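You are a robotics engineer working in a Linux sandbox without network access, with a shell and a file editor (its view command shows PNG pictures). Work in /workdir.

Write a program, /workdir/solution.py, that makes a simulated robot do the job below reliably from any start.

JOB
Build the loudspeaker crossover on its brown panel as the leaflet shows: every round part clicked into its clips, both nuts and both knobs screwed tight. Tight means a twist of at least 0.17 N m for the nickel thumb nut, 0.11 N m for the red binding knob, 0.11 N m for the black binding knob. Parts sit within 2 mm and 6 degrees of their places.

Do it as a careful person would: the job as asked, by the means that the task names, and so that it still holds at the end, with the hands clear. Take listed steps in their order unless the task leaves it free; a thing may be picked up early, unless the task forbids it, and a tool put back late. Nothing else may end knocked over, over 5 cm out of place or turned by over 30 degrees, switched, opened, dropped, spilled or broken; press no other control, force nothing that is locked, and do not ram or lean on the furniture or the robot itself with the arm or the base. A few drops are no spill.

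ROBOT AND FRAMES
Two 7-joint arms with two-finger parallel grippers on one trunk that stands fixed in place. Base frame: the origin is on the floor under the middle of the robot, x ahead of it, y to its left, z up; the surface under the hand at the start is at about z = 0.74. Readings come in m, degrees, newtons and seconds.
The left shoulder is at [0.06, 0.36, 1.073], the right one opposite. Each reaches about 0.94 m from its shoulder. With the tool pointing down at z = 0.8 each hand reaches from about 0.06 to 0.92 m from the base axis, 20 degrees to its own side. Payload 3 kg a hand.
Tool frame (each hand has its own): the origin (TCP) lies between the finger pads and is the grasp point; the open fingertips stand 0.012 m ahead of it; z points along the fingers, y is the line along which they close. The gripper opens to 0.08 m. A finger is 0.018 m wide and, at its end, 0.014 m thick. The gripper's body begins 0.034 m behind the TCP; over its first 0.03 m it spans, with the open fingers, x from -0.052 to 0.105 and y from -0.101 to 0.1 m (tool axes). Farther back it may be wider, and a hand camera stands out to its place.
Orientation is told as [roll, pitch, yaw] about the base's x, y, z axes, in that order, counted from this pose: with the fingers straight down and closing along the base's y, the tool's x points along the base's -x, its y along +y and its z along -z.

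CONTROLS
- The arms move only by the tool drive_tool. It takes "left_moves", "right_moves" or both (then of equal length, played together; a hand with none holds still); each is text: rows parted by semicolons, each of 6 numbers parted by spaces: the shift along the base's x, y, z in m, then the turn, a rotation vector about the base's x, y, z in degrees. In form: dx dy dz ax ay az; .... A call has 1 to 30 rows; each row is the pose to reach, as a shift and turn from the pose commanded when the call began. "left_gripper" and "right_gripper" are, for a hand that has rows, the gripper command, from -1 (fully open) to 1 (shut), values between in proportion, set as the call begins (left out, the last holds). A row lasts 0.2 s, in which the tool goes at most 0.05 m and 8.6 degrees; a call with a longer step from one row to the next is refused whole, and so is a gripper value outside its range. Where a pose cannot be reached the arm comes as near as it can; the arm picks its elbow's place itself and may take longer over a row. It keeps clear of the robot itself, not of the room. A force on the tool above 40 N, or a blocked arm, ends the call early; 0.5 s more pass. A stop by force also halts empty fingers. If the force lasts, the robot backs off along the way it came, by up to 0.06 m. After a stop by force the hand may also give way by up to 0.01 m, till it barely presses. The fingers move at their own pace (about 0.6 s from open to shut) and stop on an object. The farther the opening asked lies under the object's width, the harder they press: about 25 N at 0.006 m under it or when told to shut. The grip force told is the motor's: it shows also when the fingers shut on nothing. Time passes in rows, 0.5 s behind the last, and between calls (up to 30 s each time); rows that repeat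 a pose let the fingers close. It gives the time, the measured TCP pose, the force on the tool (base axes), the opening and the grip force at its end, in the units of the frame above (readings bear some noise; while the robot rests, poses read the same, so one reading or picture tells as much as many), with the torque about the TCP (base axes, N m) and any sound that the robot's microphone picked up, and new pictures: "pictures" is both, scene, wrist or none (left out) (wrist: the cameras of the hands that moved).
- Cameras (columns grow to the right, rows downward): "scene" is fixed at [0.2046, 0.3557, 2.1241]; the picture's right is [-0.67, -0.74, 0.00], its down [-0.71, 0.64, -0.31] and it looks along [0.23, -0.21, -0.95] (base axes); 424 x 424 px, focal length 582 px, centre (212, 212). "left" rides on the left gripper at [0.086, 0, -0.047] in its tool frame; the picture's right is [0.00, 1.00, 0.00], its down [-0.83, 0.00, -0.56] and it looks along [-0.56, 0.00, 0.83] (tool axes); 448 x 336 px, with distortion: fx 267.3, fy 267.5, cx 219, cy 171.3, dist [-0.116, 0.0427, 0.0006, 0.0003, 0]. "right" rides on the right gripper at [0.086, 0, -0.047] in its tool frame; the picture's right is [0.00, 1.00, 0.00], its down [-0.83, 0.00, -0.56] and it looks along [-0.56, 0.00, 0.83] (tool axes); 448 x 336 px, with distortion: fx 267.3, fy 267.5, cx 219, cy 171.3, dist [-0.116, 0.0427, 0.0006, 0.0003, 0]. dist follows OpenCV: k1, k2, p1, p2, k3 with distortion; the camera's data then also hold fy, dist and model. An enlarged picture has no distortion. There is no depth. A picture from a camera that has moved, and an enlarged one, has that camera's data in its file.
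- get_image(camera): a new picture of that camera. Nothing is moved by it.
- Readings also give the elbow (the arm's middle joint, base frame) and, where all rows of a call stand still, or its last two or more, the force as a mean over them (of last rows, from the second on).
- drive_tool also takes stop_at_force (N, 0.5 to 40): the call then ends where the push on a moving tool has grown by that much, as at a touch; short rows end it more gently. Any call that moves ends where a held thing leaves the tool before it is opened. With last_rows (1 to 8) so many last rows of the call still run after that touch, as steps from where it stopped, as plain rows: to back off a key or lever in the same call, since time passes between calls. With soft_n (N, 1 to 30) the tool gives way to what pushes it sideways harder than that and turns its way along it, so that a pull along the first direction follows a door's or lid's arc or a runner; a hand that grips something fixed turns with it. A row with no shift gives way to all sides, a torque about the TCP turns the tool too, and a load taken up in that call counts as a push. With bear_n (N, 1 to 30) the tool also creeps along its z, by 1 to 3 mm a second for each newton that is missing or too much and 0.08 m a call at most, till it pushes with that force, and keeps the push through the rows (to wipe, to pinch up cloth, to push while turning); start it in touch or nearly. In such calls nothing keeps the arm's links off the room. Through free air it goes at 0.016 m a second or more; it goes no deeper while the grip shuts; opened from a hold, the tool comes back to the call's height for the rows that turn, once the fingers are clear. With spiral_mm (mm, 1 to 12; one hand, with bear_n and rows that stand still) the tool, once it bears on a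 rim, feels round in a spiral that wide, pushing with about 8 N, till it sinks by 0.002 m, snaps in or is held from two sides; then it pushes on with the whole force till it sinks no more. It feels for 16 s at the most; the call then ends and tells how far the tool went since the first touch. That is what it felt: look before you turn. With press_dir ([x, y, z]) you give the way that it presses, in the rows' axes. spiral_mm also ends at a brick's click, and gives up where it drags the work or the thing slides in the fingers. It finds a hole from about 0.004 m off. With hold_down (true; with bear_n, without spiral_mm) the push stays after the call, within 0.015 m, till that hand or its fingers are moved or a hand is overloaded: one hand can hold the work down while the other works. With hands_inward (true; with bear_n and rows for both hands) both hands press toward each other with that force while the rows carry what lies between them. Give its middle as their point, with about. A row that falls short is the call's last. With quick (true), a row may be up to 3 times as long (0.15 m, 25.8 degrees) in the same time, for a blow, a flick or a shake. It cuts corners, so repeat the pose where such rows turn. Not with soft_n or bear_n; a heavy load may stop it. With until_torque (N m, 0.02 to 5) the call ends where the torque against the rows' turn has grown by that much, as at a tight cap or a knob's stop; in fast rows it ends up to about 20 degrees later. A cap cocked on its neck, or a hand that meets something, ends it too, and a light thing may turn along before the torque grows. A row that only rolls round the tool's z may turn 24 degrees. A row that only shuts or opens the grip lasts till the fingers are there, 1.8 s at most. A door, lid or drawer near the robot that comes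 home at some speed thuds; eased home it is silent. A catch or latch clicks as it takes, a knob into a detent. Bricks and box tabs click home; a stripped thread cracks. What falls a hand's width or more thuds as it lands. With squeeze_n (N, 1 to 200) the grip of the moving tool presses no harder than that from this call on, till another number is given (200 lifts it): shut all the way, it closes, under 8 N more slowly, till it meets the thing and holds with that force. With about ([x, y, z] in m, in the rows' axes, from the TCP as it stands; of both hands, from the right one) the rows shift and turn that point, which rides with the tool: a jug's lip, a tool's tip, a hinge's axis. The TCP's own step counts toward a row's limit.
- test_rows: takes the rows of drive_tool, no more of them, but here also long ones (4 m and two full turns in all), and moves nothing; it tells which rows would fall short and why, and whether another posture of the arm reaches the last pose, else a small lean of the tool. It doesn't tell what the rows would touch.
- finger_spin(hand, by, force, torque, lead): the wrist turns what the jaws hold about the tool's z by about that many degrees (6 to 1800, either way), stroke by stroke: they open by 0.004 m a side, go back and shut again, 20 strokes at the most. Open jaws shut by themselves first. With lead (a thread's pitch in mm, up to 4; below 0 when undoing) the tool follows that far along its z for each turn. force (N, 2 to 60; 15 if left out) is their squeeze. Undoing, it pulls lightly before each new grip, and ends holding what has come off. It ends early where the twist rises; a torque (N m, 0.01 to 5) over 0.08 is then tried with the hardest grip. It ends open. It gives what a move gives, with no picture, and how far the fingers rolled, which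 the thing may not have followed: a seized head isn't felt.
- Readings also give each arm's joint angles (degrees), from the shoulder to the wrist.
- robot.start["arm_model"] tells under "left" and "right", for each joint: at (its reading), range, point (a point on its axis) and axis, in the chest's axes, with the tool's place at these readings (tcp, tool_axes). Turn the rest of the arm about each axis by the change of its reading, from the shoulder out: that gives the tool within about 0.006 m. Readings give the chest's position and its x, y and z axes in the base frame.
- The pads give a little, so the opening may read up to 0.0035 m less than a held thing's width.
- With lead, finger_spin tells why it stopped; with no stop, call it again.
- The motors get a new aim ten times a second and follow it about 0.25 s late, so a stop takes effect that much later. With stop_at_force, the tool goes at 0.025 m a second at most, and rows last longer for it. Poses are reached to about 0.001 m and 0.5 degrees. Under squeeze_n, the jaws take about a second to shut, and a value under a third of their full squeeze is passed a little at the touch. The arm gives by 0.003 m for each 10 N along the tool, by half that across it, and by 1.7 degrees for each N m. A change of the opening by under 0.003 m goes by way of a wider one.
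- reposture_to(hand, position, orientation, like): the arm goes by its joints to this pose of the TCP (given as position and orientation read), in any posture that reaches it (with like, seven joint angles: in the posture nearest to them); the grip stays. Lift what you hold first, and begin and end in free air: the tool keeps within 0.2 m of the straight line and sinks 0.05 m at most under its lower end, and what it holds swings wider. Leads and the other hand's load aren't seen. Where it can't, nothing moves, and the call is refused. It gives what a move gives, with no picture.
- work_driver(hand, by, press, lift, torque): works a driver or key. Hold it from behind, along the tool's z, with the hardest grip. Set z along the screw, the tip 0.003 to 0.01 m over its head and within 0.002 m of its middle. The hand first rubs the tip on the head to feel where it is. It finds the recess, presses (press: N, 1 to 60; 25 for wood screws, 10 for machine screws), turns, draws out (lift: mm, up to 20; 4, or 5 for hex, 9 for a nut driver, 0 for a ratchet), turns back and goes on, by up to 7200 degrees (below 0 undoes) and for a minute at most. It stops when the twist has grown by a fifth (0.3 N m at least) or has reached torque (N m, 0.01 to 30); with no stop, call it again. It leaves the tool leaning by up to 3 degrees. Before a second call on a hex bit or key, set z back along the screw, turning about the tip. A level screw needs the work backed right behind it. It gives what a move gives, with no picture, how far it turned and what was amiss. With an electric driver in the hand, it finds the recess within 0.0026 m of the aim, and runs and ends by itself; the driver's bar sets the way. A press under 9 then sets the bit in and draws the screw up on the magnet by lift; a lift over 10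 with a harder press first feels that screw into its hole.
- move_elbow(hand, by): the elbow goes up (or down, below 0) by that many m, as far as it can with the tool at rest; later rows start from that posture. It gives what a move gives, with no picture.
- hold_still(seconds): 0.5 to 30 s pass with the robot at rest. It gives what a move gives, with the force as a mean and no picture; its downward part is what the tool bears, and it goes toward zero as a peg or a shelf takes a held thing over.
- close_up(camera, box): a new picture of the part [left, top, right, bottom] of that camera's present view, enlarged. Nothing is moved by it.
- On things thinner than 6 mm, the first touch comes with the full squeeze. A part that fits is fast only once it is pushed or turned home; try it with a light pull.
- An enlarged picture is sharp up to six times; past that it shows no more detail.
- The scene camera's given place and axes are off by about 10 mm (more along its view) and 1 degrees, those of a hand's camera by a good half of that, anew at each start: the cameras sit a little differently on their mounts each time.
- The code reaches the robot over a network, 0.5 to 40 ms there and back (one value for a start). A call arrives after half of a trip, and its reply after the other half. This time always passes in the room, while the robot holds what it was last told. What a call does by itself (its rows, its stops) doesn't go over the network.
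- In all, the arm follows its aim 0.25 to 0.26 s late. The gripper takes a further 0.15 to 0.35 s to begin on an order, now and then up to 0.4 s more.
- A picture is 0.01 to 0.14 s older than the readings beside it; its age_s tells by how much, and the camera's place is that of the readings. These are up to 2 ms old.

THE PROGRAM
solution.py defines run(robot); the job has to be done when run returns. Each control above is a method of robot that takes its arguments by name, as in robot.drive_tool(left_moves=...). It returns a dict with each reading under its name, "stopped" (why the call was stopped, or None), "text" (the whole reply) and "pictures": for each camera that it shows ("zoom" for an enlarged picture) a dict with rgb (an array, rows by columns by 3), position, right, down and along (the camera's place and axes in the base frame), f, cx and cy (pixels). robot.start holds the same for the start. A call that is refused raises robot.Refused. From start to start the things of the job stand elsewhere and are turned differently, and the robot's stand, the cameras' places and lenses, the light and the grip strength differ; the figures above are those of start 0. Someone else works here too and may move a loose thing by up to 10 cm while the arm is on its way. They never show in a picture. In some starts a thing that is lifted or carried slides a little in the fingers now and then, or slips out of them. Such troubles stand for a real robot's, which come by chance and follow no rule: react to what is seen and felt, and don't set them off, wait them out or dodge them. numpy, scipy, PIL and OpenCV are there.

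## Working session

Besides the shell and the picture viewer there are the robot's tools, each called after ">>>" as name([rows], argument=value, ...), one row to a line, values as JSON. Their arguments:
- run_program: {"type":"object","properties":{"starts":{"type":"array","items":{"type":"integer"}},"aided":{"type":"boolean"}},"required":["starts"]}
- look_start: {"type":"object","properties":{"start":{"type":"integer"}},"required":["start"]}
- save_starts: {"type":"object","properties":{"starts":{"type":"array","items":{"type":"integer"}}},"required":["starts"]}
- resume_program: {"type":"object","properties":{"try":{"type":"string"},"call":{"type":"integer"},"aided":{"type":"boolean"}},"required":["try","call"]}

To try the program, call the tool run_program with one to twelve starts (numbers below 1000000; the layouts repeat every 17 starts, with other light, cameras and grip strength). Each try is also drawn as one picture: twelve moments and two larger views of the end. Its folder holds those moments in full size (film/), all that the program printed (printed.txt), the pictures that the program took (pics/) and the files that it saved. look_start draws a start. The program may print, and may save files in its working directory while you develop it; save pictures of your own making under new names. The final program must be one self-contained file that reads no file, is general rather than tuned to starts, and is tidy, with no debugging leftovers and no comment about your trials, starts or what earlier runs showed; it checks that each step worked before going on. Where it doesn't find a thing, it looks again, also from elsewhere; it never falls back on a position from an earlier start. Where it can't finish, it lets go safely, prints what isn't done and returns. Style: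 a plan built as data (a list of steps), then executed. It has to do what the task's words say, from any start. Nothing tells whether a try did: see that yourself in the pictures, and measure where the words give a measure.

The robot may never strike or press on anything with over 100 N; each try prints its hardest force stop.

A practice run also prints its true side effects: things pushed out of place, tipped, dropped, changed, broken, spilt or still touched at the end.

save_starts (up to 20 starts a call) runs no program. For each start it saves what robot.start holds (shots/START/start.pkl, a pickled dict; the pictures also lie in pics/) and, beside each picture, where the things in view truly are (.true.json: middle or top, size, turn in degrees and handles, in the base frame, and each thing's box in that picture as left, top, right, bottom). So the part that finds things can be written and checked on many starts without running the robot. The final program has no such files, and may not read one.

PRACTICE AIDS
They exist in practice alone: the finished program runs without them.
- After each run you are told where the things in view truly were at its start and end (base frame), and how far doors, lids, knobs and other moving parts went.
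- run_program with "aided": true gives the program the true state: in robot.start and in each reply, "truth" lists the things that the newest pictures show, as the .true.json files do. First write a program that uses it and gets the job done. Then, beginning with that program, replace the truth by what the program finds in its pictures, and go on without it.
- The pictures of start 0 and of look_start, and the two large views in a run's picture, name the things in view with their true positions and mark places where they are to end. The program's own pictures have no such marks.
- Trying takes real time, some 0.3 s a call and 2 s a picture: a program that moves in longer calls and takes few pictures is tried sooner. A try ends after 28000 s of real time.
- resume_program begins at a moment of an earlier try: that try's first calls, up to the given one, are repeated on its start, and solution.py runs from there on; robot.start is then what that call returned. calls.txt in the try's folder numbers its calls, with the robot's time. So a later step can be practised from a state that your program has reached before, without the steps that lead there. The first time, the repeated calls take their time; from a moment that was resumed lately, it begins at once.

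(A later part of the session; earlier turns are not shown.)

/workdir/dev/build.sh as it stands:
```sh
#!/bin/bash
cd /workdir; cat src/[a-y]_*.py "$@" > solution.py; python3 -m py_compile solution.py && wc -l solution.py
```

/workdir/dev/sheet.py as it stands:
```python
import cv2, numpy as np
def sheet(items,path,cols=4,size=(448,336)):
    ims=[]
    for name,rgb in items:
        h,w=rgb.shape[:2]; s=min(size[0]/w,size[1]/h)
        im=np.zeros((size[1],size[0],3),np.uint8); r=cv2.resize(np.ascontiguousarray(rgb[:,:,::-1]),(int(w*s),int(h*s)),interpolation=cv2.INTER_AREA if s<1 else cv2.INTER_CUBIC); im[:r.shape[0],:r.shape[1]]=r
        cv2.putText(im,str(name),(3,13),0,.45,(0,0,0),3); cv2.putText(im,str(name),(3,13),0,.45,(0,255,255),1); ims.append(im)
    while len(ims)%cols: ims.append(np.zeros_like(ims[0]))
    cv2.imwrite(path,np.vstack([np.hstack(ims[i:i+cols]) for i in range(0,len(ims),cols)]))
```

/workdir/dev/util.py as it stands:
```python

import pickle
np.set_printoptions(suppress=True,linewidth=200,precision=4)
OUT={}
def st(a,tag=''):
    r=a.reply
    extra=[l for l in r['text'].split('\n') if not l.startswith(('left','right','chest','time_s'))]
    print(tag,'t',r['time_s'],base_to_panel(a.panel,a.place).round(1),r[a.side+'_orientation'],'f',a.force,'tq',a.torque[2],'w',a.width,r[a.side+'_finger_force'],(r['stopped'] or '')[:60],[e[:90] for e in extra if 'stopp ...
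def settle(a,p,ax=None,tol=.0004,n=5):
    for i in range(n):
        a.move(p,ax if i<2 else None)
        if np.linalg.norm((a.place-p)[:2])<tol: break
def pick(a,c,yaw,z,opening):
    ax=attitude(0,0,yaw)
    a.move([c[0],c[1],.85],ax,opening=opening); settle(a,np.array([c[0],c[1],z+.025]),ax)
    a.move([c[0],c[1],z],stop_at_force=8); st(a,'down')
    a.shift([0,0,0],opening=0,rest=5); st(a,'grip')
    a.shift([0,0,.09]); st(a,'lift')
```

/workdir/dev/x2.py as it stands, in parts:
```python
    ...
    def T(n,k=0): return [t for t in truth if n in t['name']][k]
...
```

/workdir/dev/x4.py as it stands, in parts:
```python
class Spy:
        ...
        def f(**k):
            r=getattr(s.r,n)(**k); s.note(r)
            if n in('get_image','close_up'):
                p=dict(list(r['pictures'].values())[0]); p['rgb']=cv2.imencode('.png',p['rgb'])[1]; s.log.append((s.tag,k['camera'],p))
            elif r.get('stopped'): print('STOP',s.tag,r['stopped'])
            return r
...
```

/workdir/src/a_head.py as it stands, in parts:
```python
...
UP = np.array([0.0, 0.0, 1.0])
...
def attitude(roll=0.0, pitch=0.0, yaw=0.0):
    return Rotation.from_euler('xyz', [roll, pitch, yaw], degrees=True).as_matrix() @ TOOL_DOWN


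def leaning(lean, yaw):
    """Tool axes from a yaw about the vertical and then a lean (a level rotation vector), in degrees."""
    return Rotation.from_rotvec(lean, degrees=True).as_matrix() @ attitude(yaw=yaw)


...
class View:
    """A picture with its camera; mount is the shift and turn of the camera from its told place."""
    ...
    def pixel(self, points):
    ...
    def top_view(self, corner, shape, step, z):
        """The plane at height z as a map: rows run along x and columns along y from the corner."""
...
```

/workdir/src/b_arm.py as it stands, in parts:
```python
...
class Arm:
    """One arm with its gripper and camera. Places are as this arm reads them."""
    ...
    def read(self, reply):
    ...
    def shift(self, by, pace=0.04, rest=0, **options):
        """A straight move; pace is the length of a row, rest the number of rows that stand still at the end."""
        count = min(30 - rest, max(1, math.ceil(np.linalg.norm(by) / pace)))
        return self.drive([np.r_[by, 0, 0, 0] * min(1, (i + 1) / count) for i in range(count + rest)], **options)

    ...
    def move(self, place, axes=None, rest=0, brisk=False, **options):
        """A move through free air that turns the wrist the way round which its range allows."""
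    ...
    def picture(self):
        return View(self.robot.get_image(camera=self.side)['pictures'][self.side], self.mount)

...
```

View /workdir/runs/011_start15/film.png

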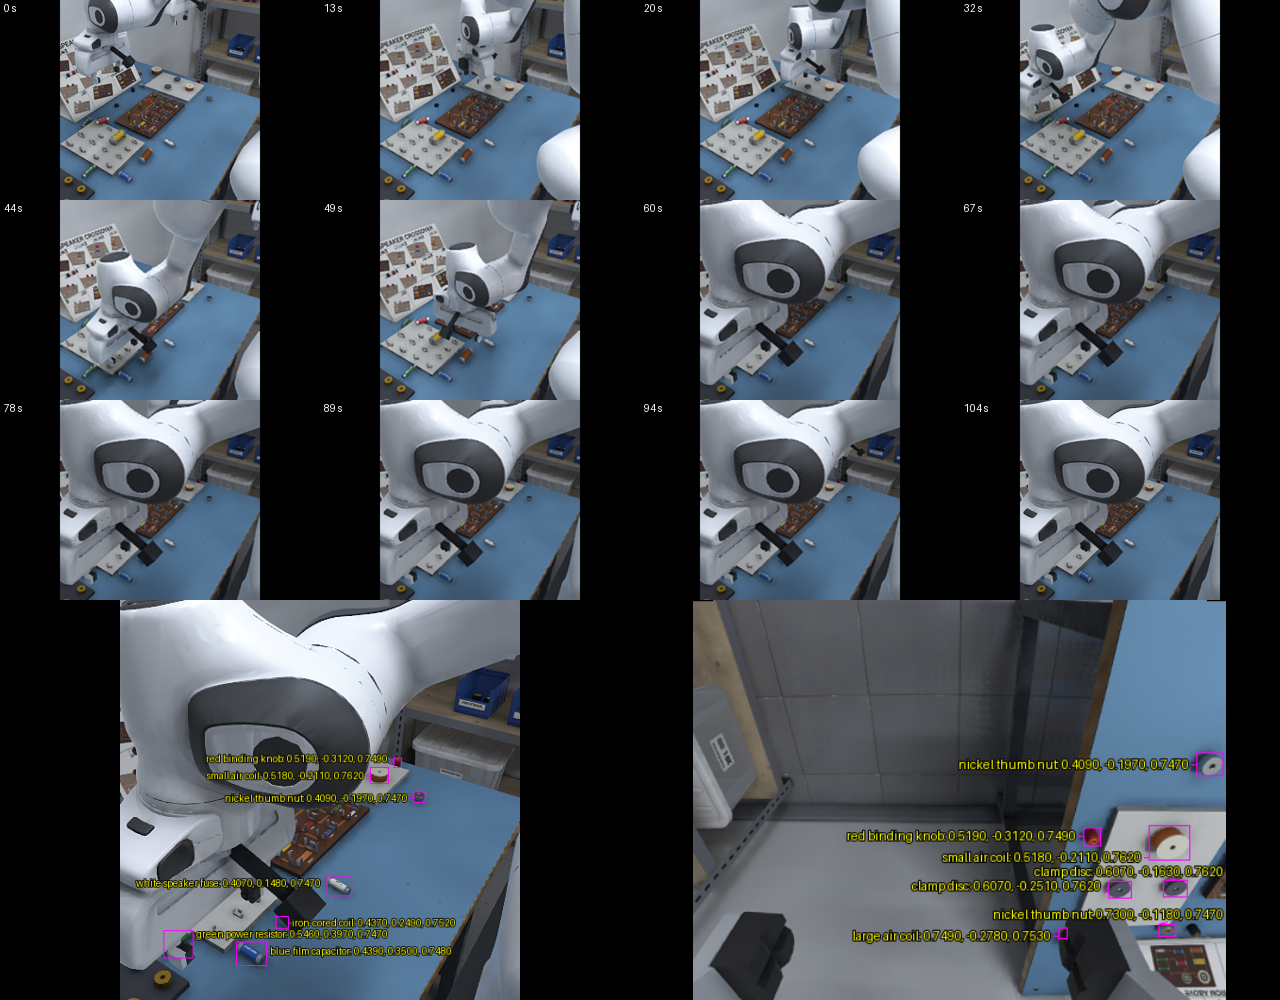

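```bash
cd /workdir && cat > dev/data.py <<'EOF'
import pickle, glob, sys, cv2, numpy as np
sys.path.insert(0,'/workdir/dev')
from sheet import sheet
np.set_printoptions(suppress=True,linewidth=200,precision=4)
import importlib.util, types
def src():
    m=types.ModuleType('S'); sys.modules['S']=m
    code=''.join(open(f).read() for f in sorted(glob.glob('/workdir/src/[a-y]_*.py')))
    open('/tmp/S_src.py','w').write(code)
    exec(compile(code,'/tmp/S_src.py','exec'),m.__dict__); return m
S=src()
def path(s): return sorted(glob.glob('/workdir/runs/0[01][019]_start%d/data.pkl'%s))[-1]
class D:
    def __init__(d,s):
        d.s=s; raw=pickle.load(open(path(s),'rb')); d.log=raw['log']; d.truth=raw['truth']; d.cal=raw['cal']
    def view(d,i):
        tag,cam,p=d.log[i]; p=dict(p); p['rgb']=cv2.imdecode(p['rgb'],1); v=S.View(p,d.cal[cam][1]); v.tag=tag; v.cam=cam; v.whole='dist' in p and np.any(p['dist']); return v
    def views(d,f): return [d.view(i) for i,(t,c,p) in enumerate(d.log) if f(t,c)]
    def P(d):
        for k,t in d.truth.items():
            if 'panel' in k[0]: return np.r_[t['centre'][:2],.754]
        return np.r_[np.round((d.cal['left'][0][:2]+d.cal['right'][0][:2])/2,2),.754]
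    def off(d,cam): return d.cal[cam][0][:3]-d.P()
EOF
cat > /tmp/a.py <<'EOF'
import sys; sys.path.insert(0,'/workdir/dev')
from data import *
names={}
for s in range(17):
    d=D(s)
    print(s,d.P(),[ (k[0],t['centre'],t['size'],t['yaw'],t['tilt']) for k,t in d.truth.items() if not any(w in k[0] for w in('coil','collar','resistor','capacitor ','fuse','nut','red bind','disc','panel')) and not k[0].endswith('capacitor')])
d=D(15)
vs=d.views(lambda t,c: isinstance(t,str) and t.startswith('survey'))
sheet([(v.cam+v.tag,v.rgb) for v in vs if v.whole],'v/s15.png',cols=4)
EOF
python3 /tmp/a.py
```

```text
0 [0.56  0.04  0.754] [('black binding knob', [0.696, -0.094, 0.749], [0.018, 0.018, 0.018], 114.0, 0)]
1 [0.56  0.09  0.754] []
2 [0.56  0.04  0.754] [('black binding knob', [0.476, -0.278, 0.749], [0.018, 0.018, 0.018], -37.0, 0)]
3 [0.61  0.14  0.754] [('black binding knob', [0.453, 0.076, 0.749], [0.018, 0.018, 0.018], -167.0, 0)]
4 [0.56  0.09  0.754] []
5 [0.61  0.04  0.754] [('black binding knob', [0.475, -0.242, 0.749], [0.018, 0.018, 0.018], 37.0, 0)]
6 [0.61  0.14  0.754] []
7 [ 0.61  -0.01   0.754] []
8 [0.61  0.09  0.754] []
9 [ 0.56  -0.06   0.754] []
10 [ 0.56  -0.01   0.754] []
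11 [0.61  0.09  0.754] []
12 [0.61  0.14  0.754] []
13 [0.61  0.09  0.754] []
14 [0.61  0.09  0.754] [('black binding knob', [0.732, -0.266, 0.749], [0.018, 0.018, 0.018], -100.0, 0), ('leaflet', [0.929, 0.09, 0.873], [0.42, 0.193, 0.265], -90.0, 0)]
15 [0.56  0.04  0.754] []
16 [ 0.56  -0.01   0.754] []
```

View /workdir/v/s15.png

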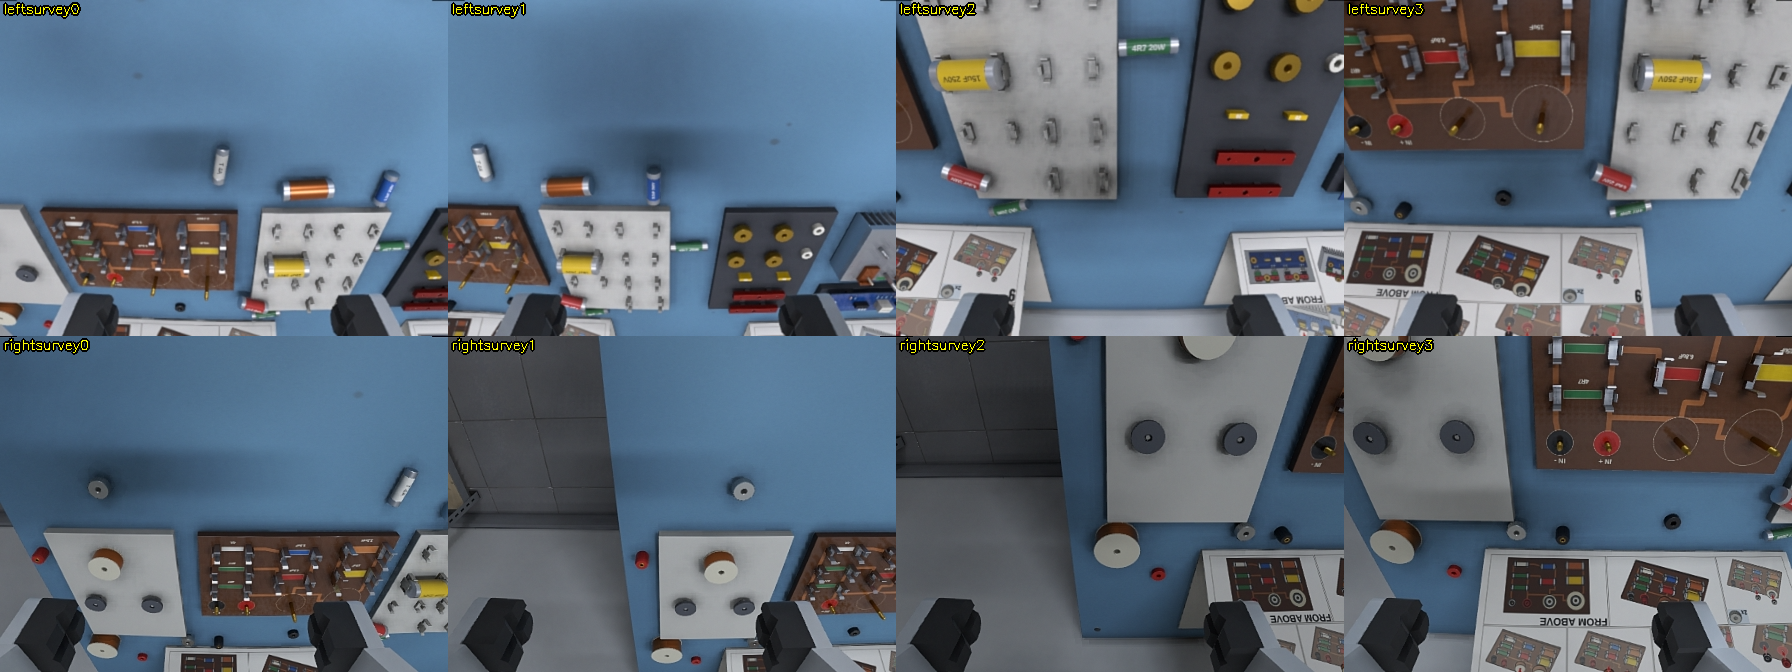

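```bash
cd /workdir && cat > /tmp/a.py <<'EOF'
import sys; sys.path.insert(0,'/workdir/dev')
from data import *
items=[]
for s in range(17):
    d=D(s); P=d.P()
    vs=[v for v in d.views(lambda t,c: isinstance(t,str) and t.startswith('survey')) if v.whole]
    corner=P[:2]+[-.3,-.48]; shape=(330,560); step=.002
    best=np.full(shape,9.); out=np.zeros(shape+(3,),np.uint8)
    x,y=np.meshgrid(corner[0]+step*np.arange(shape[0]),corner[1]+step*np.arange(shape[1]),indexing='ij')
    for v in vs:
        im,seen=v.top_view(corner+d.off(v.cam)[:2],shape,step,.74)
        px=v.pixel(np.stack([x,y,np.full_like(x,.74)],-1))
        seen&=~((px[...,1]>268)&((px[...,0]<140)|(px[...,0]>300)))
        dist=np.hypot(x-v.place[0],y-v.place[1]); m=seen&(dist<best); out[m]=im[m]; best[m]=dist[m]
    a=int((.3+.2225)/step); cv2.line(out,(int((.48-.21)/step),a),(int((.48+.21)/step),a),(255,0,255),1)
    items.append((s,out[::-1,::-1]))
sheet(items[:9],'v/mos0.png',cols=3,size=(560,330)); sheet(items[9:],'v/mos1.png',cols=3,size=(560,330))
EOF
python3 /tmp/a.py
```

```text
(no output)
```

View /workdir/v/mos0.png

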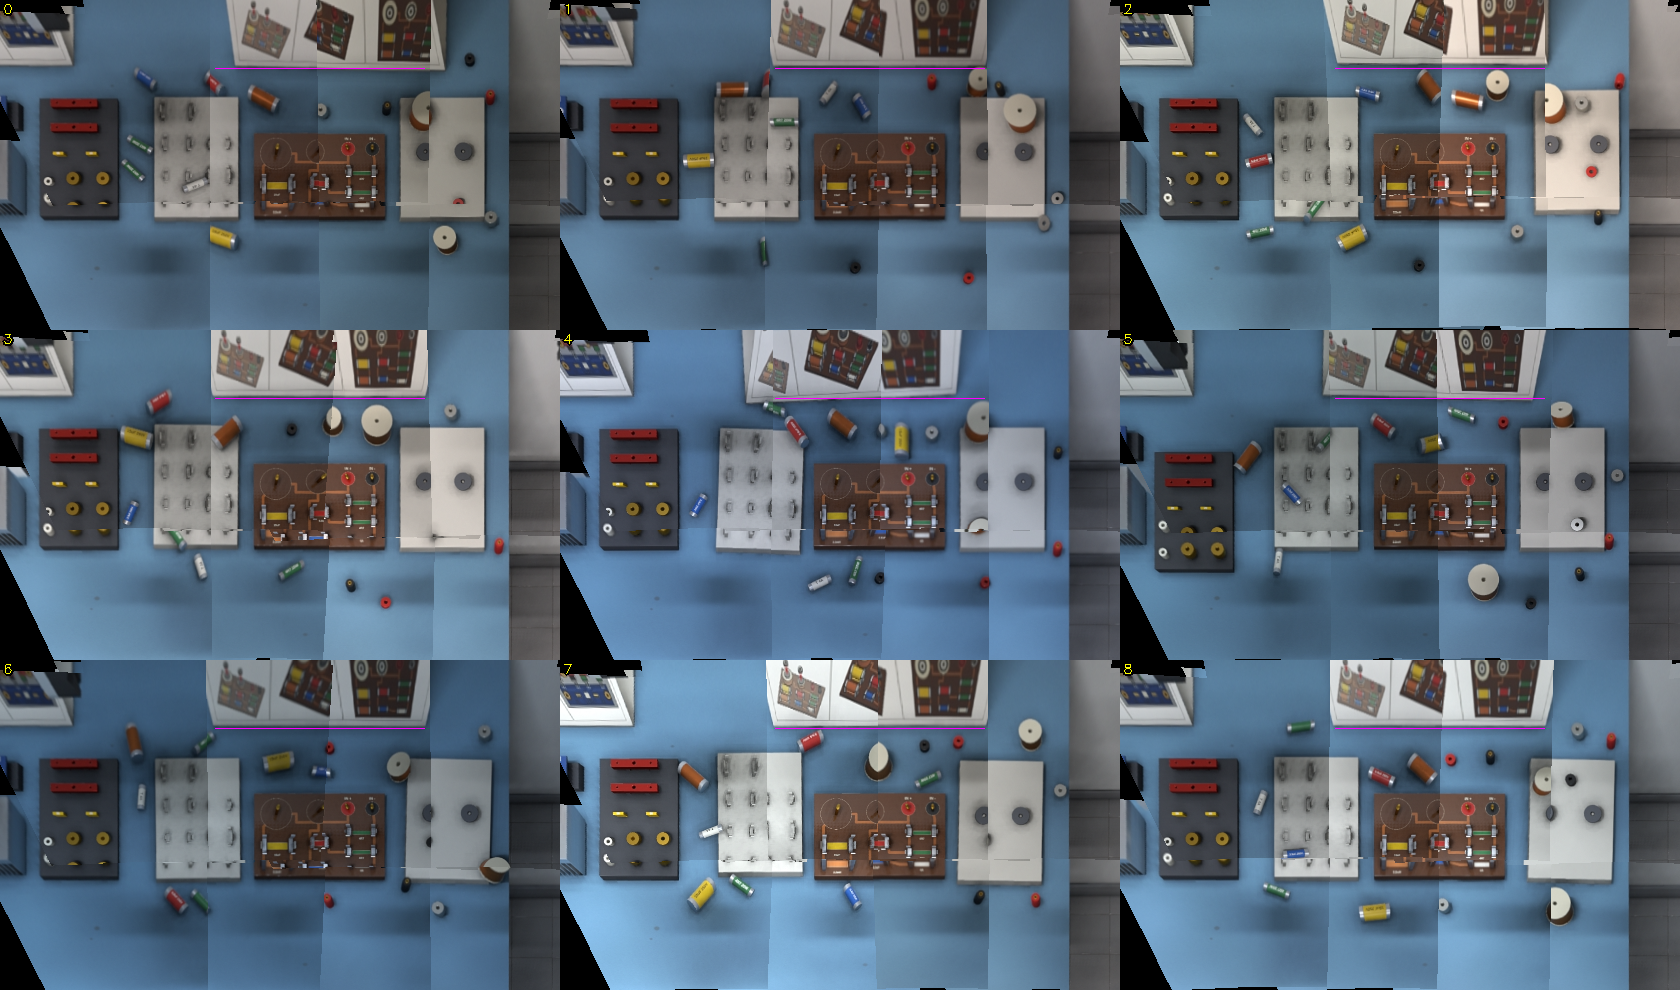

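View /workdir/v/mos1.png

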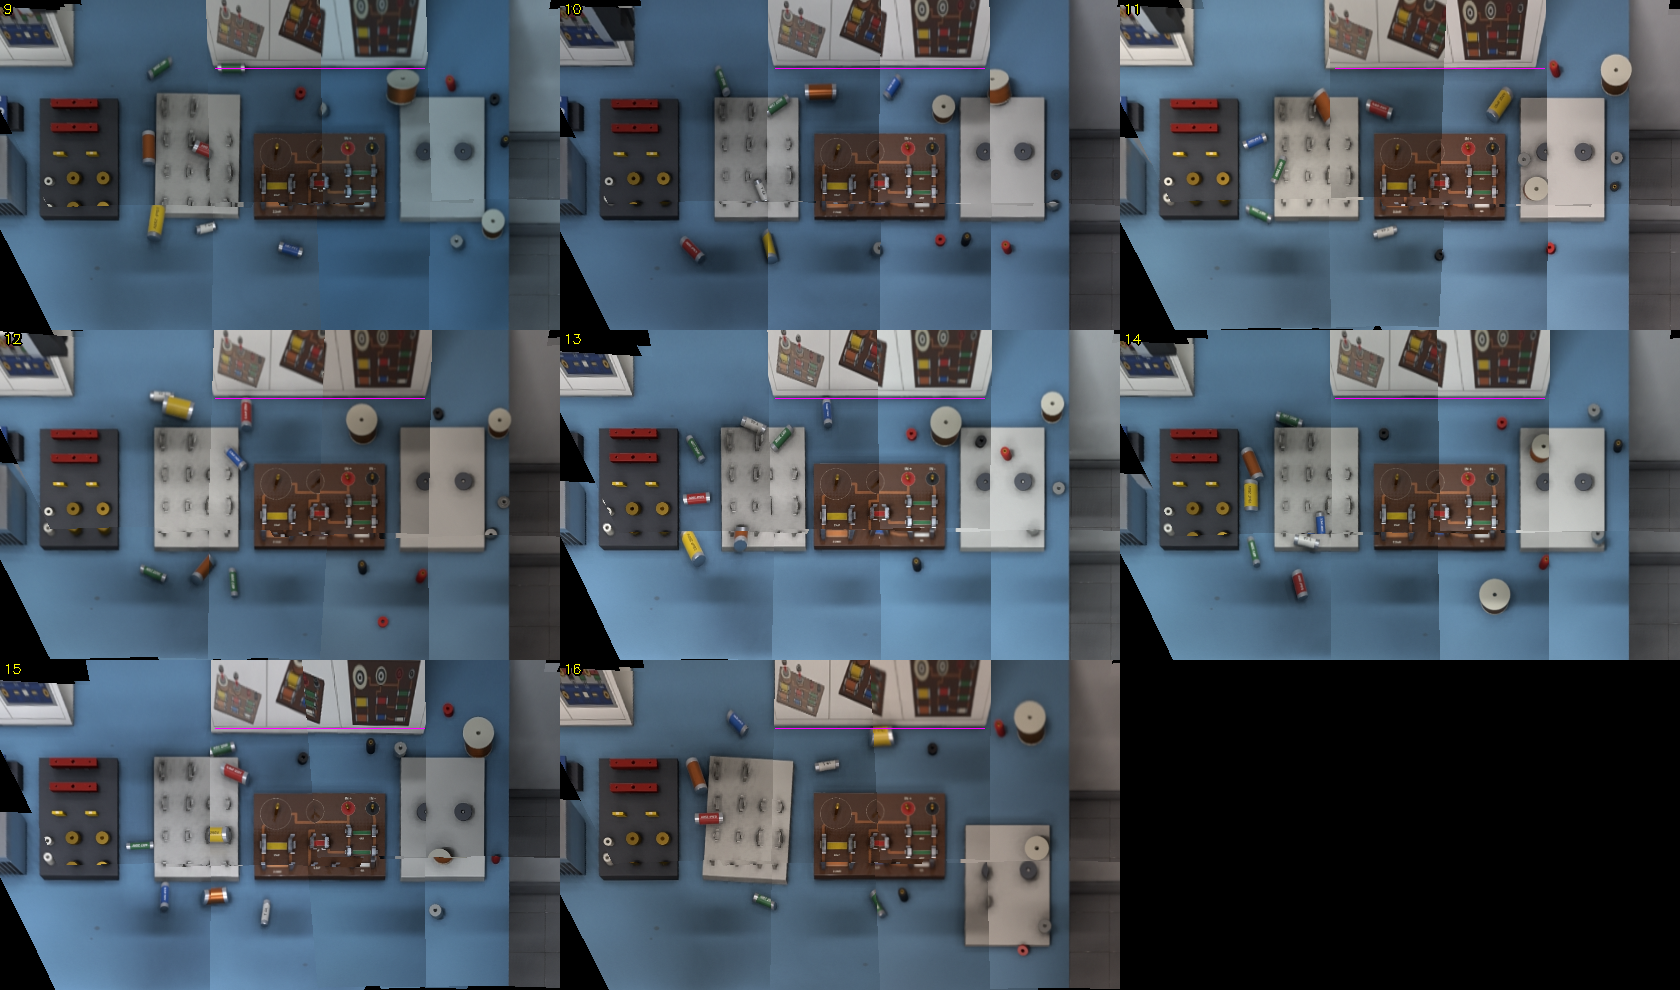

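```bash
cd /workdir
cat > dev/x5.py <<'EOF'
def run(robot):
    L,R=Arm(robot,'left'),Arm(robot,'right'); R.panel=np.array([0,0,.74,0])
    L.move([.40,.45,1.05],attitude(),brisk=True)
    c=np.array([.47,-.14,.74])
    R.move(c+[0,0,.12],attitude(),brisk=True,opening=0.0); R.shift([0,0,0],rest=4); print('shut',R.width,R.reply['right_finger_force'])
    R.shift([0,0,0],opening=.024,rest=4)
    for yaw,tilts in ((0,(0,15,22,30,45)),(30,(22,30,45)),(60,(22,30,45)),(90,(15,25,35,50)),(135,(25,35,50)),(160,(35,50)),(180,(20,35,45,55,65))):
        out=[]
        for t in tilts:
            ax=leaning([0,-t,0],yaw); g=ax.T@(-UP)
            box=max(g@p for p in [np.array([x,y,-.034]) for x in(-.052,.105) for y in(-.1,.1)])
            R.move(c+[0,0,.14],ax,brisk=True); R.move(c+[0,0,max(box,.03)+.012],ax,rest=1)
            R.shift([0,0,-.09],pace=.005,stop_at_force=2.5)
            out.append((t,round((R.place[2]-.74)*1000,1),(R.axes.T@-UP).round(3).tolist(),'S' if R.reply['stopped'] else '-'))
            R.shift([0,0,.05])
        print(yaw,out)
    R.move([.45,-.1,.95],leaning([0,0,0],0),opening=.024)
    for i,(p,ax) in enumerate((([.45,.16,.93],leaning([-40,0,0],90)),)):
        L.move(p,ax,rest=1); 
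        for yaw in (0,90,180):
            R.move([.45,-.1,.95],attitude(yaw=yaw),rest=1); v=L.picture(); cv2.imwrite('hand%d.png'%yaw,v.rgb[...,::-1])
EOF
dev/build.sh dev/util.py dev/x5.py
```

```text
430 solution.py
```

>>> run_program(starts=[13], aided=true)

```text
start 13: the program ran to its end; ended at 150 s after 115 calls; force stops 4, the hardest at 40 N; side effects: none; picture: runs/012_start13/film.png
truly, at the start (base frame, m): large air coil middle [0.764, -0.041, 0.753], turned 150.0 degrees; clamp disc middle [0.657, -0.113, 0.762], turned -90.0 degrees; small air coil middle [0.803, -0.255, 0.75], turned -31.0 degrees; clamp disc middle [0.657, -0.201, 0.762], turned -90.0 degrees; red post collar middle [0.757, 0.025, 0.744], turned -85.0 degrees; black post collar middle [0.735, -0.107, 0.756], turned -33.0 degrees; green power resistor middle [0.738, 0.278, 0.759], turned 138.0 degrees; blue film capacitor middle [0.794, 0.194, 0.748], turned -176.0 degrees; white speaker fuse middle [0.762, 0.347, 0.759], turned 66.0 degrees; yellow film capacitor middle [0.521, 0.46, 0.753], turned 26.0 degrees; red tweeter capacitor middle [0.629, 0.453, 0.75], turned 95.0 degrees; green power resistor middle [0.725, 0.456, 0.747], turned -149.0 degrees; iron-cored coil middle [0.545, 0.371, 0.764], turned -4.0 degrees; nickel thumb nut middle [0.648, -0.267, 0.747], turned 82.0 degrees; nickel thumb nut middle [0.554, -0.218, 0.759], turned -113.0 degrees; red binding knob middle [0.709, -0.17, 0.761], turned 127.0 degrees
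truly, at the end (base frame, m): large air coil middle [0.764, -0.041, 0.753], turned 150.0 degrees; clamp disc middle [0.657, -0.113, 0.762], turned -90.0 degrees; small air coil middle [0.803, -0.255, 0.75], turned -31.0 degrees; clamp disc middle [0.657, -0.201, 0.762], turned -90.0 degrees; red post collar middle [0.757, 0.025, 0.744], turned -85.0 degrees; black post collar middle [0.735, -0.107, 0.756], turned -33.0 degrees; green power resistor middle [0.738, 0.278, 0.759], turned 138.0 degrees; blue film capacitor middle [0.794, 0.194, 0.748], turned -176.0 degrees; white speaker fuse middle [0.762, 0.347, 0.759], turned 66.0 degrees; yellow film capacitor middle [0.521, 0.46, 0.753], turned 26.0 degrees; red tweeter capacitor middle [0.629, 0.453, 0.75], turned 95.0 degrees; green power resistor middle [0.725, 0.456, 0.747], turned -149.0 degrees; iron-cored coil middle [0.545, 0.371, 0.764], turned -4.0 degrees; nickel thumb nut middle [0.648, -0.267, 0.747], turned 82.0 degrees; nickel thumb nut middle [0.554, -0.218, 0.759], turned -113.0 degrees; red binding knob middle [0.709, -0.17, 0.761], turned 127.0 degrees
shut 0.0 19.2
0 [(0, np.float64(12.6), [-0.007, 0.003, 1.0], 'S'), (15, np.float64(14.2), [0.257, -0.0, 0.966], 'S'), (22, np.float64(15.1), [0.376, 0.0, 0.927], 'S'), (30, np.float64(15.0), [0.5, 0.002, 0.866], 'S'), (45, np.float64(33.0), [0.707, 0.004, 0.707], 'S')]
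30 [(22, np.float64(19.2), [0.322, 0.189, 0.928], 'S'), (30, np.float64(21.1), [0.438, 0.249, 0.864], 'S'), (45, np.float64(27.5), [0.607, 0.354, 0.711], 'S')]
60 [(22, np.float64(21.6), [0.184, 0.325, 0.928], 'S'), (30, np.float64(24.2), [0.252, 0.432, 0.866], 'S'), (45, np.float64(36.0), [0.355, 0.61, 0.709], 'S')]
90 [(15, np.float64(18.8), [-0.005, 0.261, 0.965], 'S'), (25, np.float64(22.2), [0.002, 0.426, 0.905], 'S'), (35, np.float64(25.1), [0.0, 0.571, 0.821], 'S'), (50, np.float64(49.9), [0.005, 0.766, 0.643], 'S')]
135 [(25, np.float64(21.8), [-0.302, 0.304, 0.903], 'S'), (35, np.float64(24.4), [-0.404, 0.407, 0.82], 'S'), (50, np.float64(35.6), [-0.54, 0.541, 0.645], 'S')]
160 [(35, np.float64(20.0), [-0.54, 0.198, 0.818], 'S'), (50, np.float64(20.9), [-0.722, 0.259, 0.642], 'S')]
180 [(20, np.float64(14.6), [-0.344, 0.0, 0.939], 'S'), (35, np.float64(15.1), [-0.571, 0.001, 0.821], 'S'), (45, np.float64(14.9), [-0.711, 0.001, 0.703], 'S'), (55, np.float64(16.8), [-0.816, -0.001, 0.578], 'S'), (65, np.float64(28.3), [-0.907, 0.002, 0.421], 'S')]
```

```bash
cd /workdir
grep -n -i "stop" runs/012_start13/calls.txt | head -5; sed -n 1,12p runs/012_start13/calls.txt; python3 - <<'EOF'
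import sys; sys.path.insert(0,'/workdir/dev')
from sheet import sheet
import cv2,glob
fs=sorted(glob.glob('/workdir/runs/012_start13/hand*.png'))+sorted(glob.glob('/workdir/runs/012_start13/film/*.png'))[3:12]
sheet([(f.split('/')[-1],cv2.imread(f)[...,::-1]) for f in fs],'/workdir/v/a.png',cols=4,size=(400,300))
EOF
```

```text
1 0.0 s get_image
2 0.0 s get_image
3 1.2 s drive_tool
4 3.0 s drive_tool
5 4.5 s drive_tool
6 6.4 s drive_tool
7 7.2 s drive_tool
8 8.6 s drive_tool
9 10.6 s drive_tool
10 11.5 s drive_tool
11 12.4 s drive_tool
12 13.7 s drive_tool
```

View /workdir/v/a.png

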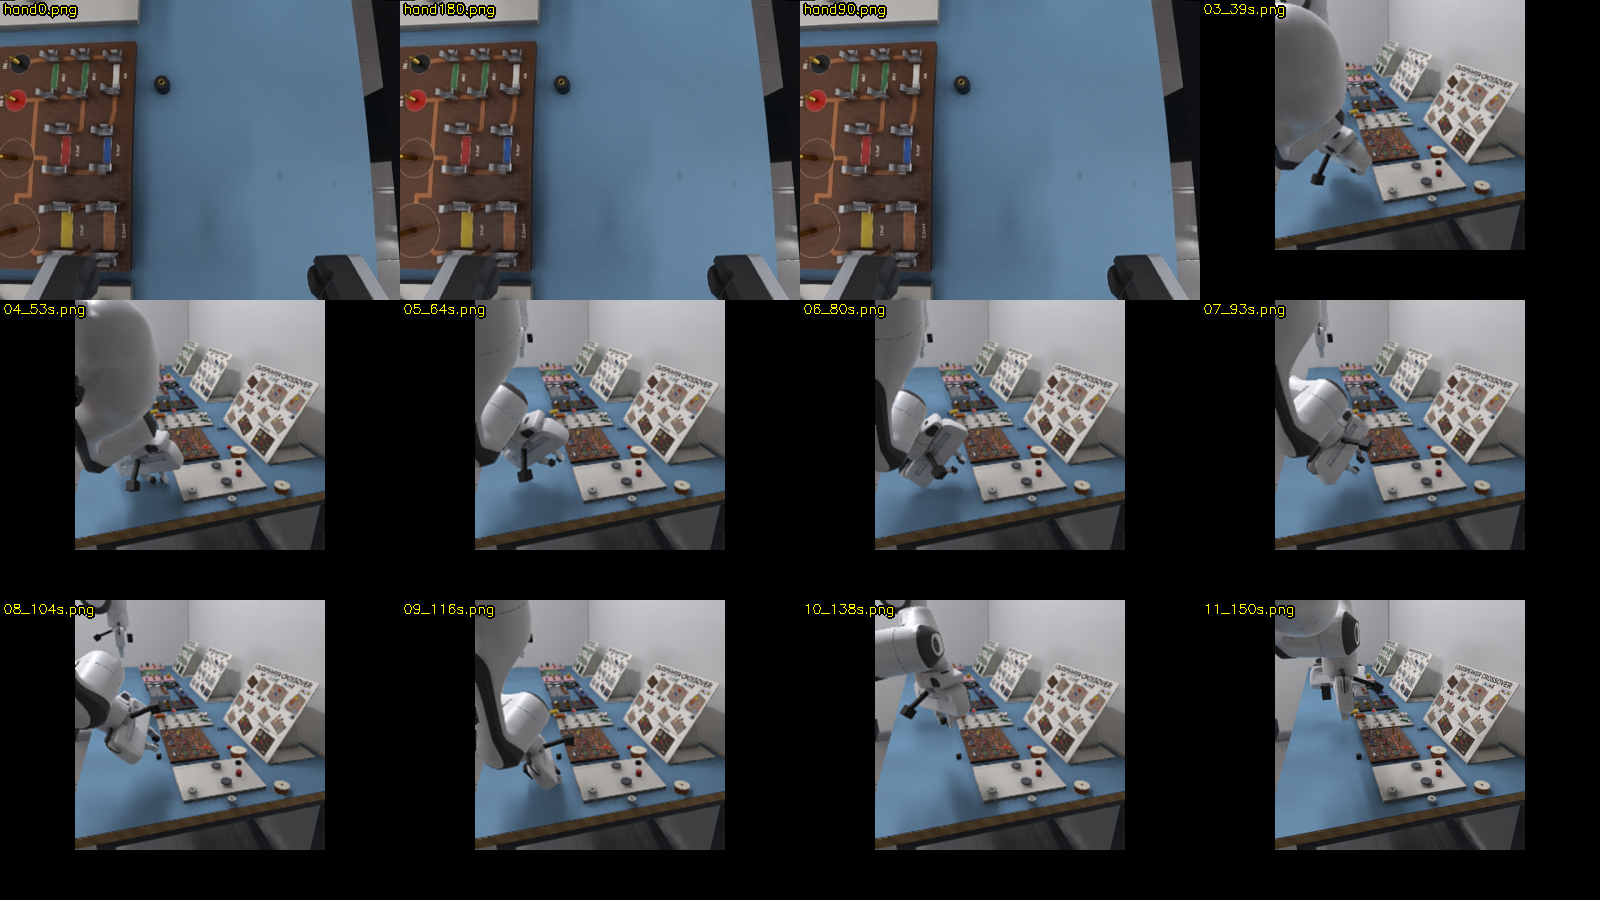

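```bash
cd /workdir && cat > dev/x5.py <<'EOF'
def run(robot):
    L,R=Arm(robot,'left'),Arm(robot,'right'); R.panel=np.array([0,0,.74,0])
    for s in('left','right'): print([(j['at'],j['range'],np.round(j['point'],3).tolist(),np.round(j['axis'],2).tolist()) for j in robot.start['arm_model'][s]['joints']] if 'joints' in robot.start['arm_model'][s] else robot.start['arm_model'][s],file=open('model.txt','a'))
    def chk(a,tag):
        if a.reply['stopped'] and '40 N' in a.reply['stopped'] : print('!!',tag,a.reply['time_s'],a.reply['stopped'][:70],a.place,a.joints)
    L.move([.40,.45,1.05],attitude(),brisk=True); chk(L,'L')
    c=np.array([.47,-.14,.74])
    for yaw,tilts in ((0,(30,45)),(60,(45,)),(90,(50,)),(135,(50,)),(180,(35,45,55,65))):
        for t in tilts:
            ax=leaning([0,-t,0],yaw); g=ax.T@(-UP)
            box=max(g@p for p in [np.array([x,y,-.034]) for x in(-.052,.105) for y in(-.1,.1)])
            R.move(c+[0,0,.14],ax,brisk=True,opening=.024); chk(R,(yaw,t,'a')); R.move(c+[0,0,max(box,.03)+.012],ax,rest=1); chk(R,(yaw,t,'b'))
            R.shift([0,0,-.09],pace=.005,stop_at_force=2.5); chk(R,(yaw,t,'c'))
            print(yaw,t,round((R.place[2]-.74)*1000,1),R.joints,R.reply['right_elbow'])
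            R.shift([0,0,.05]); chk(R,(yaw,t,'d'))
    R.move([.45,-.1,.95],leaning([0,0,0],0),opening=.024); chk(R,'up'); print(R.joints)
    L.move([.45,.22,.93],leaning([-50,0,0],-90),rest=1); chk(L,'L2')
    for yaw in (0,90,180):
        R.move([.45,-.1,.95],attitude(yaw=yaw),rest=1); chk(R,('y',yaw)); v=L.picture(); cv2.imwrite('hand%d.png'%yaw,v.rgb[...,::-1])
    r=robot.test_rows(right_moves='0.5 0 -0.15 0 0 0'); print({k:v for k,v in r.items() if k!='pictures'})
EOF
dev/build.sh dev/util.py dev/x5.py
```

```text
429 solution.py
```

>>> run_program(starts=[13], aided=true)

```text
start 13: the program ran to its end; ended at 65 s after 49 calls; force stops 4, the hardest at 40 N; side effects: none; picture: runs/013_start13/film.png
truly, at the start (base frame, m): large air coil middle [0.764, -0.041, 0.753], turned 150.0 degrees; clamp disc middle [0.657, -0.113, 0.762], turned -90.0 degrees; small air coil middle [0.803, -0.255, 0.75], turned -31.0 degrees; clamp disc middle [0.657, -0.201, 0.762], turned -90.0 degrees; red post collar middle [0.757, 0.025, 0.744], turned -85.0 degrees; black post collar middle [0.735, -0.107, 0.756], turned -33.0 degrees; green power resistor middle [0.738, 0.278, 0.759], turned 138.0 degrees; blue film capacitor middle [0.794, 0.194, 0.748], turned -176.0 degrees; white speaker fuse middle [0.762, 0.347, 0.759], turned 66.0 degrees; yellow film capacitor middle [0.521, 0.46, 0.753], turned 26.0 degrees; red tweeter capacitor middle [0.629, 0.453, 0.75], turned 95.0 degrees; green power resistor middle [0.725, 0.456, 0.747], turned -149.0 degrees; iron-cored coil middle [0.545, 0.371, 0.764], turned -4.0 degrees; nickel thumb nut middle [0.648, -0.267, 0.747], turned 82.0 degrees; nickel thumb nut middle [0.554, -0.218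, 0.759], turned -113.0 degrees; red binding knob middle [0.709, -0.17, 0.761], turned 127.0 degrees
truly, at the end (base frame, m): large air coil middle [0.764, -0.041, 0.753], turned 150.0 degrees; clamp disc middle [0.657, -0.113, 0.762], turned -90.0 degrees; small air coil middle [0.803, -0.255, 0.75], turned -31.0 degrees; clamp disc middle [0.657, -0.201, 0.762], turned -90.0 degrees; red post collar middle [0.757, 0.025, 0.744], turned -85.0 degrees; black post collar middle [0.735, -0.107, 0.756], turned -33.0 degrees; green power resistor middle [0.738, 0.278, 0.759], turned 138.0 degrees; blue film capacitor middle [0.794, 0.194, 0.748], turned -176.0 degrees; white speaker fuse middle [0.762, 0.347, 0.759], turned 66.0 degrees; yellow film capacitor middle [0.521, 0.46, 0.753], turned 26.0 degrees; red tweeter capacitor middle [0.629, 0.453, 0.75], turned 95.0 degrees; green power resistor middle [0.725, 0.456, 0.747], turned -149.0 degrees; iron-cored coil middle [0.545, 0.371, 0.764], turned -4.0 degrees; nickel thumb nut middle [0.648, -0.267, 0.747], turned 82.0 degrees; nickel thumb nut middle [0.554, -0.218, 0.759], turned -113.0 degrees; red binding knob middle [0.709, -0.17, 0.761], turned 127.0 degrees
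 1 (row 1: the arm is stretched; short by 0.134 m and 0.0 degrees; no clear posture reaches the last pose from here)', 'truth': [{'name': 'large air coil', 'centre': [0.764, -0.041, 0.753], 'size': [0.056, 0.056, 0.026], 'yaw': 150.0, 'tilt': 0, 'foot_top_z': [0.74, 0.766]}, {'name': 'clamp disc', 'centre': [0.657, -0.113, 0.762], 'size': [0.032, 0.032, 0.005], 'yaw': -90.0, 'tilt': 0, 'foot_top_z': [0.76, 0.765]}, {'name': 'small air coil', 'centre': [0.803, -0.255, 0.75], 'size': [0.042, 0.042, 0.02], 'yaw': -31.0, 'tilt': 0, 'foot_top_z': [0.74, 0.76]}, {'name': 'clamp disc', 'centre': [0.657, -0.201, 0.762], 'size': [0.032, 0.032, 0.005], 'yaw': -90.0, 'tilt': 0, 'foot_top_z': [0.76, 0.765]}, {'name': 'red post collar', 'centre': [0.757, 0.025, 0.744], 'size': [0.02, 0.02, 0.008], 'yaw': -85.0, 'tilt': 0, 'foot_top_z': [0.74, 0.748]}, {'name': 'black post collar', 'centre': [0.735, -0.107, 0.756], 'size': [0.02, 0.02, 0.008], 'yaw': -33.0, 'tilt': 0, 'foot_top_z': [0.752, 0.76]}, {'name': 'green power resistor', 'centre': [0.738, 0.278, 0.759], 'size': [0.052, 0.014, 0.014], 'yaw': 138.0, 'tilt': 0, 'foot_top_z': [0.752, 0.766]}, {'name': 'blue film capacitor', 'centre': [0.794, 0.194, 0.748], 'size': [0.046, 0.016, 0.016], 'yaw': -176.0, 'tilt': 0, 'foot_top_z': [0.74, 0.756]}, {'name': 'white speaker fuse', 'centre': [0.762, 0.347, 0.759], 'size': [0.046, 0.014, 0.014], 'yaw': 66.0, 'tilt': 0, 'foot_top_z': [0.752, 0.766]}, {'name': 'yellow film capacitor', 'centre': [0.521, 0.46, 0.753], 'size': [0.056, 0.026, 0.026], 'yaw': 26.0, 'tilt': 0, 'foot_top_z': [0.74, 0.765]}, {'name': 'red tweeter capacitor', 'centre': [0.629, 0.453, 0.75], 'size': [0.05, 0.02, 0.02], 'yaw': 95.0, 'tilt': 0, 'foot_top_z': [0.74, 0.76]}, {'name': 'green power resistor', 'centre': [0.725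, 0.456, 0.747], 'size': [0.052, 0.014, 0.014], 'yaw': -149.0, 'tilt': 0, 'foot_top_z': [0.74, 0.754]}, {'name': 'iron-cored coil', 'centre': [0.545, 0.371, 0.764], 'size': [0.058, 0.024, 0.024], 'yaw': -4.0, 'tilt': 0, 'foot_top_z': [0.752, 0.776]}, {'name': 'nickel thumb nut', 'centre': [0.648, -0.267, 0.747], 'size': [0.024, 0.024, 0.015], 'yaw': 82.0, 'tilt': 0, 'foot_top_z': [0.74, 0.755]}, {'name': 'nickel thumb nut', 'centre': [0.554, -0.218, 0.759], 'size': [0.024, 0.024, 0.015], 'yaw': -113.0, 'tilt': 0, 'foot_top_z': [0.752, 0.767]}, {'name': 'red binding knob', 'centre': [0.709, -0.17, 0.761], 'size': [0.018, 0.018, 0.018], 'yaw': 127.0, 'tilt': 0, 'foot_top_z': [0.752, 0.77]}]}
```

```bash
cd /workdir && cut -c1-260 runs/013_start13/printed.txt; cat runs/013_start13/model.txt; python3 - <<'EOF'
import sys; sys.path.insert(0,'/workdir/dev')
from sheet import sheet
import cv2,glob
fs=sorted(glob.glob('/workdir/runs/013_start13/hand*.png'))
sheet([(f.split('/')[-1],cv2.imread(f)[...,::-1]) for f in fs],'/workdir/v/a.png',cols=3)
EOF
```

```text
0 30 15.1 [ -38.7   50.6   57.8  142.  -125.3   48.4  118.5] [0.3157, -0.4749, 1.2404]
0 45 33.0 [ -51.8   70.8   65.6  150.4 -148.3   75.1  115.8] [0.3073, -0.5582, 1.1454]
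60 45 35.9 [ -43.7   56.7   63.5  148.2 -142.    66.3   66. ] [0.317, -0.5014, 1.2166]
!! (90, 50, 'c') 22.2 stopped in row 5 (right hand): the force on the tool passed its limit  [ 0.469  -0.139   0.7898] [ -38.8   47.5   62.2  149.9 -142.4   65.5   45.2]
90 50 49.8 [ -38.8   47.5   62.2  149.9 -142.4   65.5   45.2] [0.3107, -0.4664, 1.2565]
!! (135, 50, 'c') 27.6 stopped in row 9 (right hand): the force on the tool passed its limit  [ 0.4696 -0.1402  0.7755] [ -30.4   42.4   55.3  148.2 -142.5   62.     6.4]
135 50 35.5 [ -30.4   42.4   55.3  148.2 -142.5   62.     6.4] [0.3079, -0.4281, 1.2765]
!! (180, 35, 'c') 32.9 stopped in row 7 (right hand): the force on the tool passed its limit  [ 0.4693 -0.1407  0.7551] [ -26.4   40.3   49.   141.9 -130.2   44.   -46.9]
180 35 15.1 [ -26.4   40.3   49.   141.9 -130.2   44.   -46.9] [0.3064, -0.413, 1.2765]
180 45 15.2 [ -23.7   40.5   48.3  144.4 -139.8   54.1  -37.4] [0.3109, -0.4036, 1.2782]
!! (180, 55, 'c') 43.0 stopped in row 7 (right hand): the force on the tool passed its limit  [ 0.4692 -0.1382  0.7564] [ -19.5   41.6   46.9  147.4 -145.9   66.8  -30.4]
180 55 16.4 [ -19.5   41.6   46.9  147.4 -145.9   66.8  -30.4] [0.3209, -0.3872, 1.2737]
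180 65 28.3 [ -15.6   41.9   45.   150.4 -150.4   79.7  -25.4] [0.318, -0.3738, 1.2682]
[-58.4  43.8  94.1 138.  -52.8  59.7  71.1]
{'stopped': None, 'text': 'right hand would fall short: row 1 (row 1: the arm is stretched; short by 0.134 m and 0.0 degrees; no clear posture reaches the last pose from here)', 'right hand would fall short': 'row 1 (row 1: the arm is stretched; short by 0.134
{'at': [-0.07, -17.28, 4.89, 136.19, 1.66, 61.04, 3.79], 'range': [[-164.0, 164.0], [-99.0, 99.0], [-164.0, 164.0], [6.0, 174.0], [-164.0, 164.0], [-33.0, 179.0], [-209.0, 119.0]], 'point': [[0.06, 0.36, 0.0], [0.06, 0.36, 0.0], [-0.0339, 0.3599, 0.3017], [0.0446, 0.3529, 0.3262], [0.4196, 0.3256, 0.2124], [0.4196, 0.3256, 0.2124], [0.5074, 0.3198, 0.1054]], 'axis': [[0.0, 0.0, -1.0], [-0.0012, 1.0, 0.0], [0.2971, 0.0004, -0.9549], [0.0803, 0.9965, 0.0253], [-0.8731, 0.058, 0.4841], [0.0663, 0.9978, 0.0], [-0.0001, 0.0, 1.0]], 'slides': [False, False, False, False, False, False, False], 'tcp': [0.5074, 0.3198, 0.0054], 'tool_axes': [[-1.0, 0.0002, -0.0001], [0.0002, 1.0, 0.0], [0.0001, 0.0, -1.0]]}
{'at': [12.31, 5.52, 5.34, 112.22, -0.58, 62.29, 17.91], 'range': [[-164.0, 164.0], [-99.0, 99.0], [-164.0, 164.0], [6.0, 174.0], [-164.0, 164.0], [-33.0, 179.0], [-209.0, 119.0]], 'point': [[0.06, -0.36, 0.0], [0.06, -0.36, 0.0], [0.0897, -0.3535, 0.3145], [0.1679, -0.3286, 0.3066], [0.5282, -0.2131, 0.2011], [0.5282, -0.2131, 0.2011], [0.6119, -0.186, 0.0941]], 'axis': [[0.0, 0.0, 1.0], [-0.2132, 0.977, 0.0], [0.094, 0.0205, 0.9954], [-0.3029, 0.953, 0.009], [0.8424, 0.2721, -0.465], [-0.3074, 0.9516, 0.0], [-0.0001, 0.0, -1.0]], 'slides': [False, False, False, False, False, False, False], 'tcp': [0.6119, -0.186, -0.0059], 'tool_axes': [[-1.0, 0.0002, 0.0001], [0.0002, 1.0, 0.0], [-0.0001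, 0.0, -1.0]]}
```

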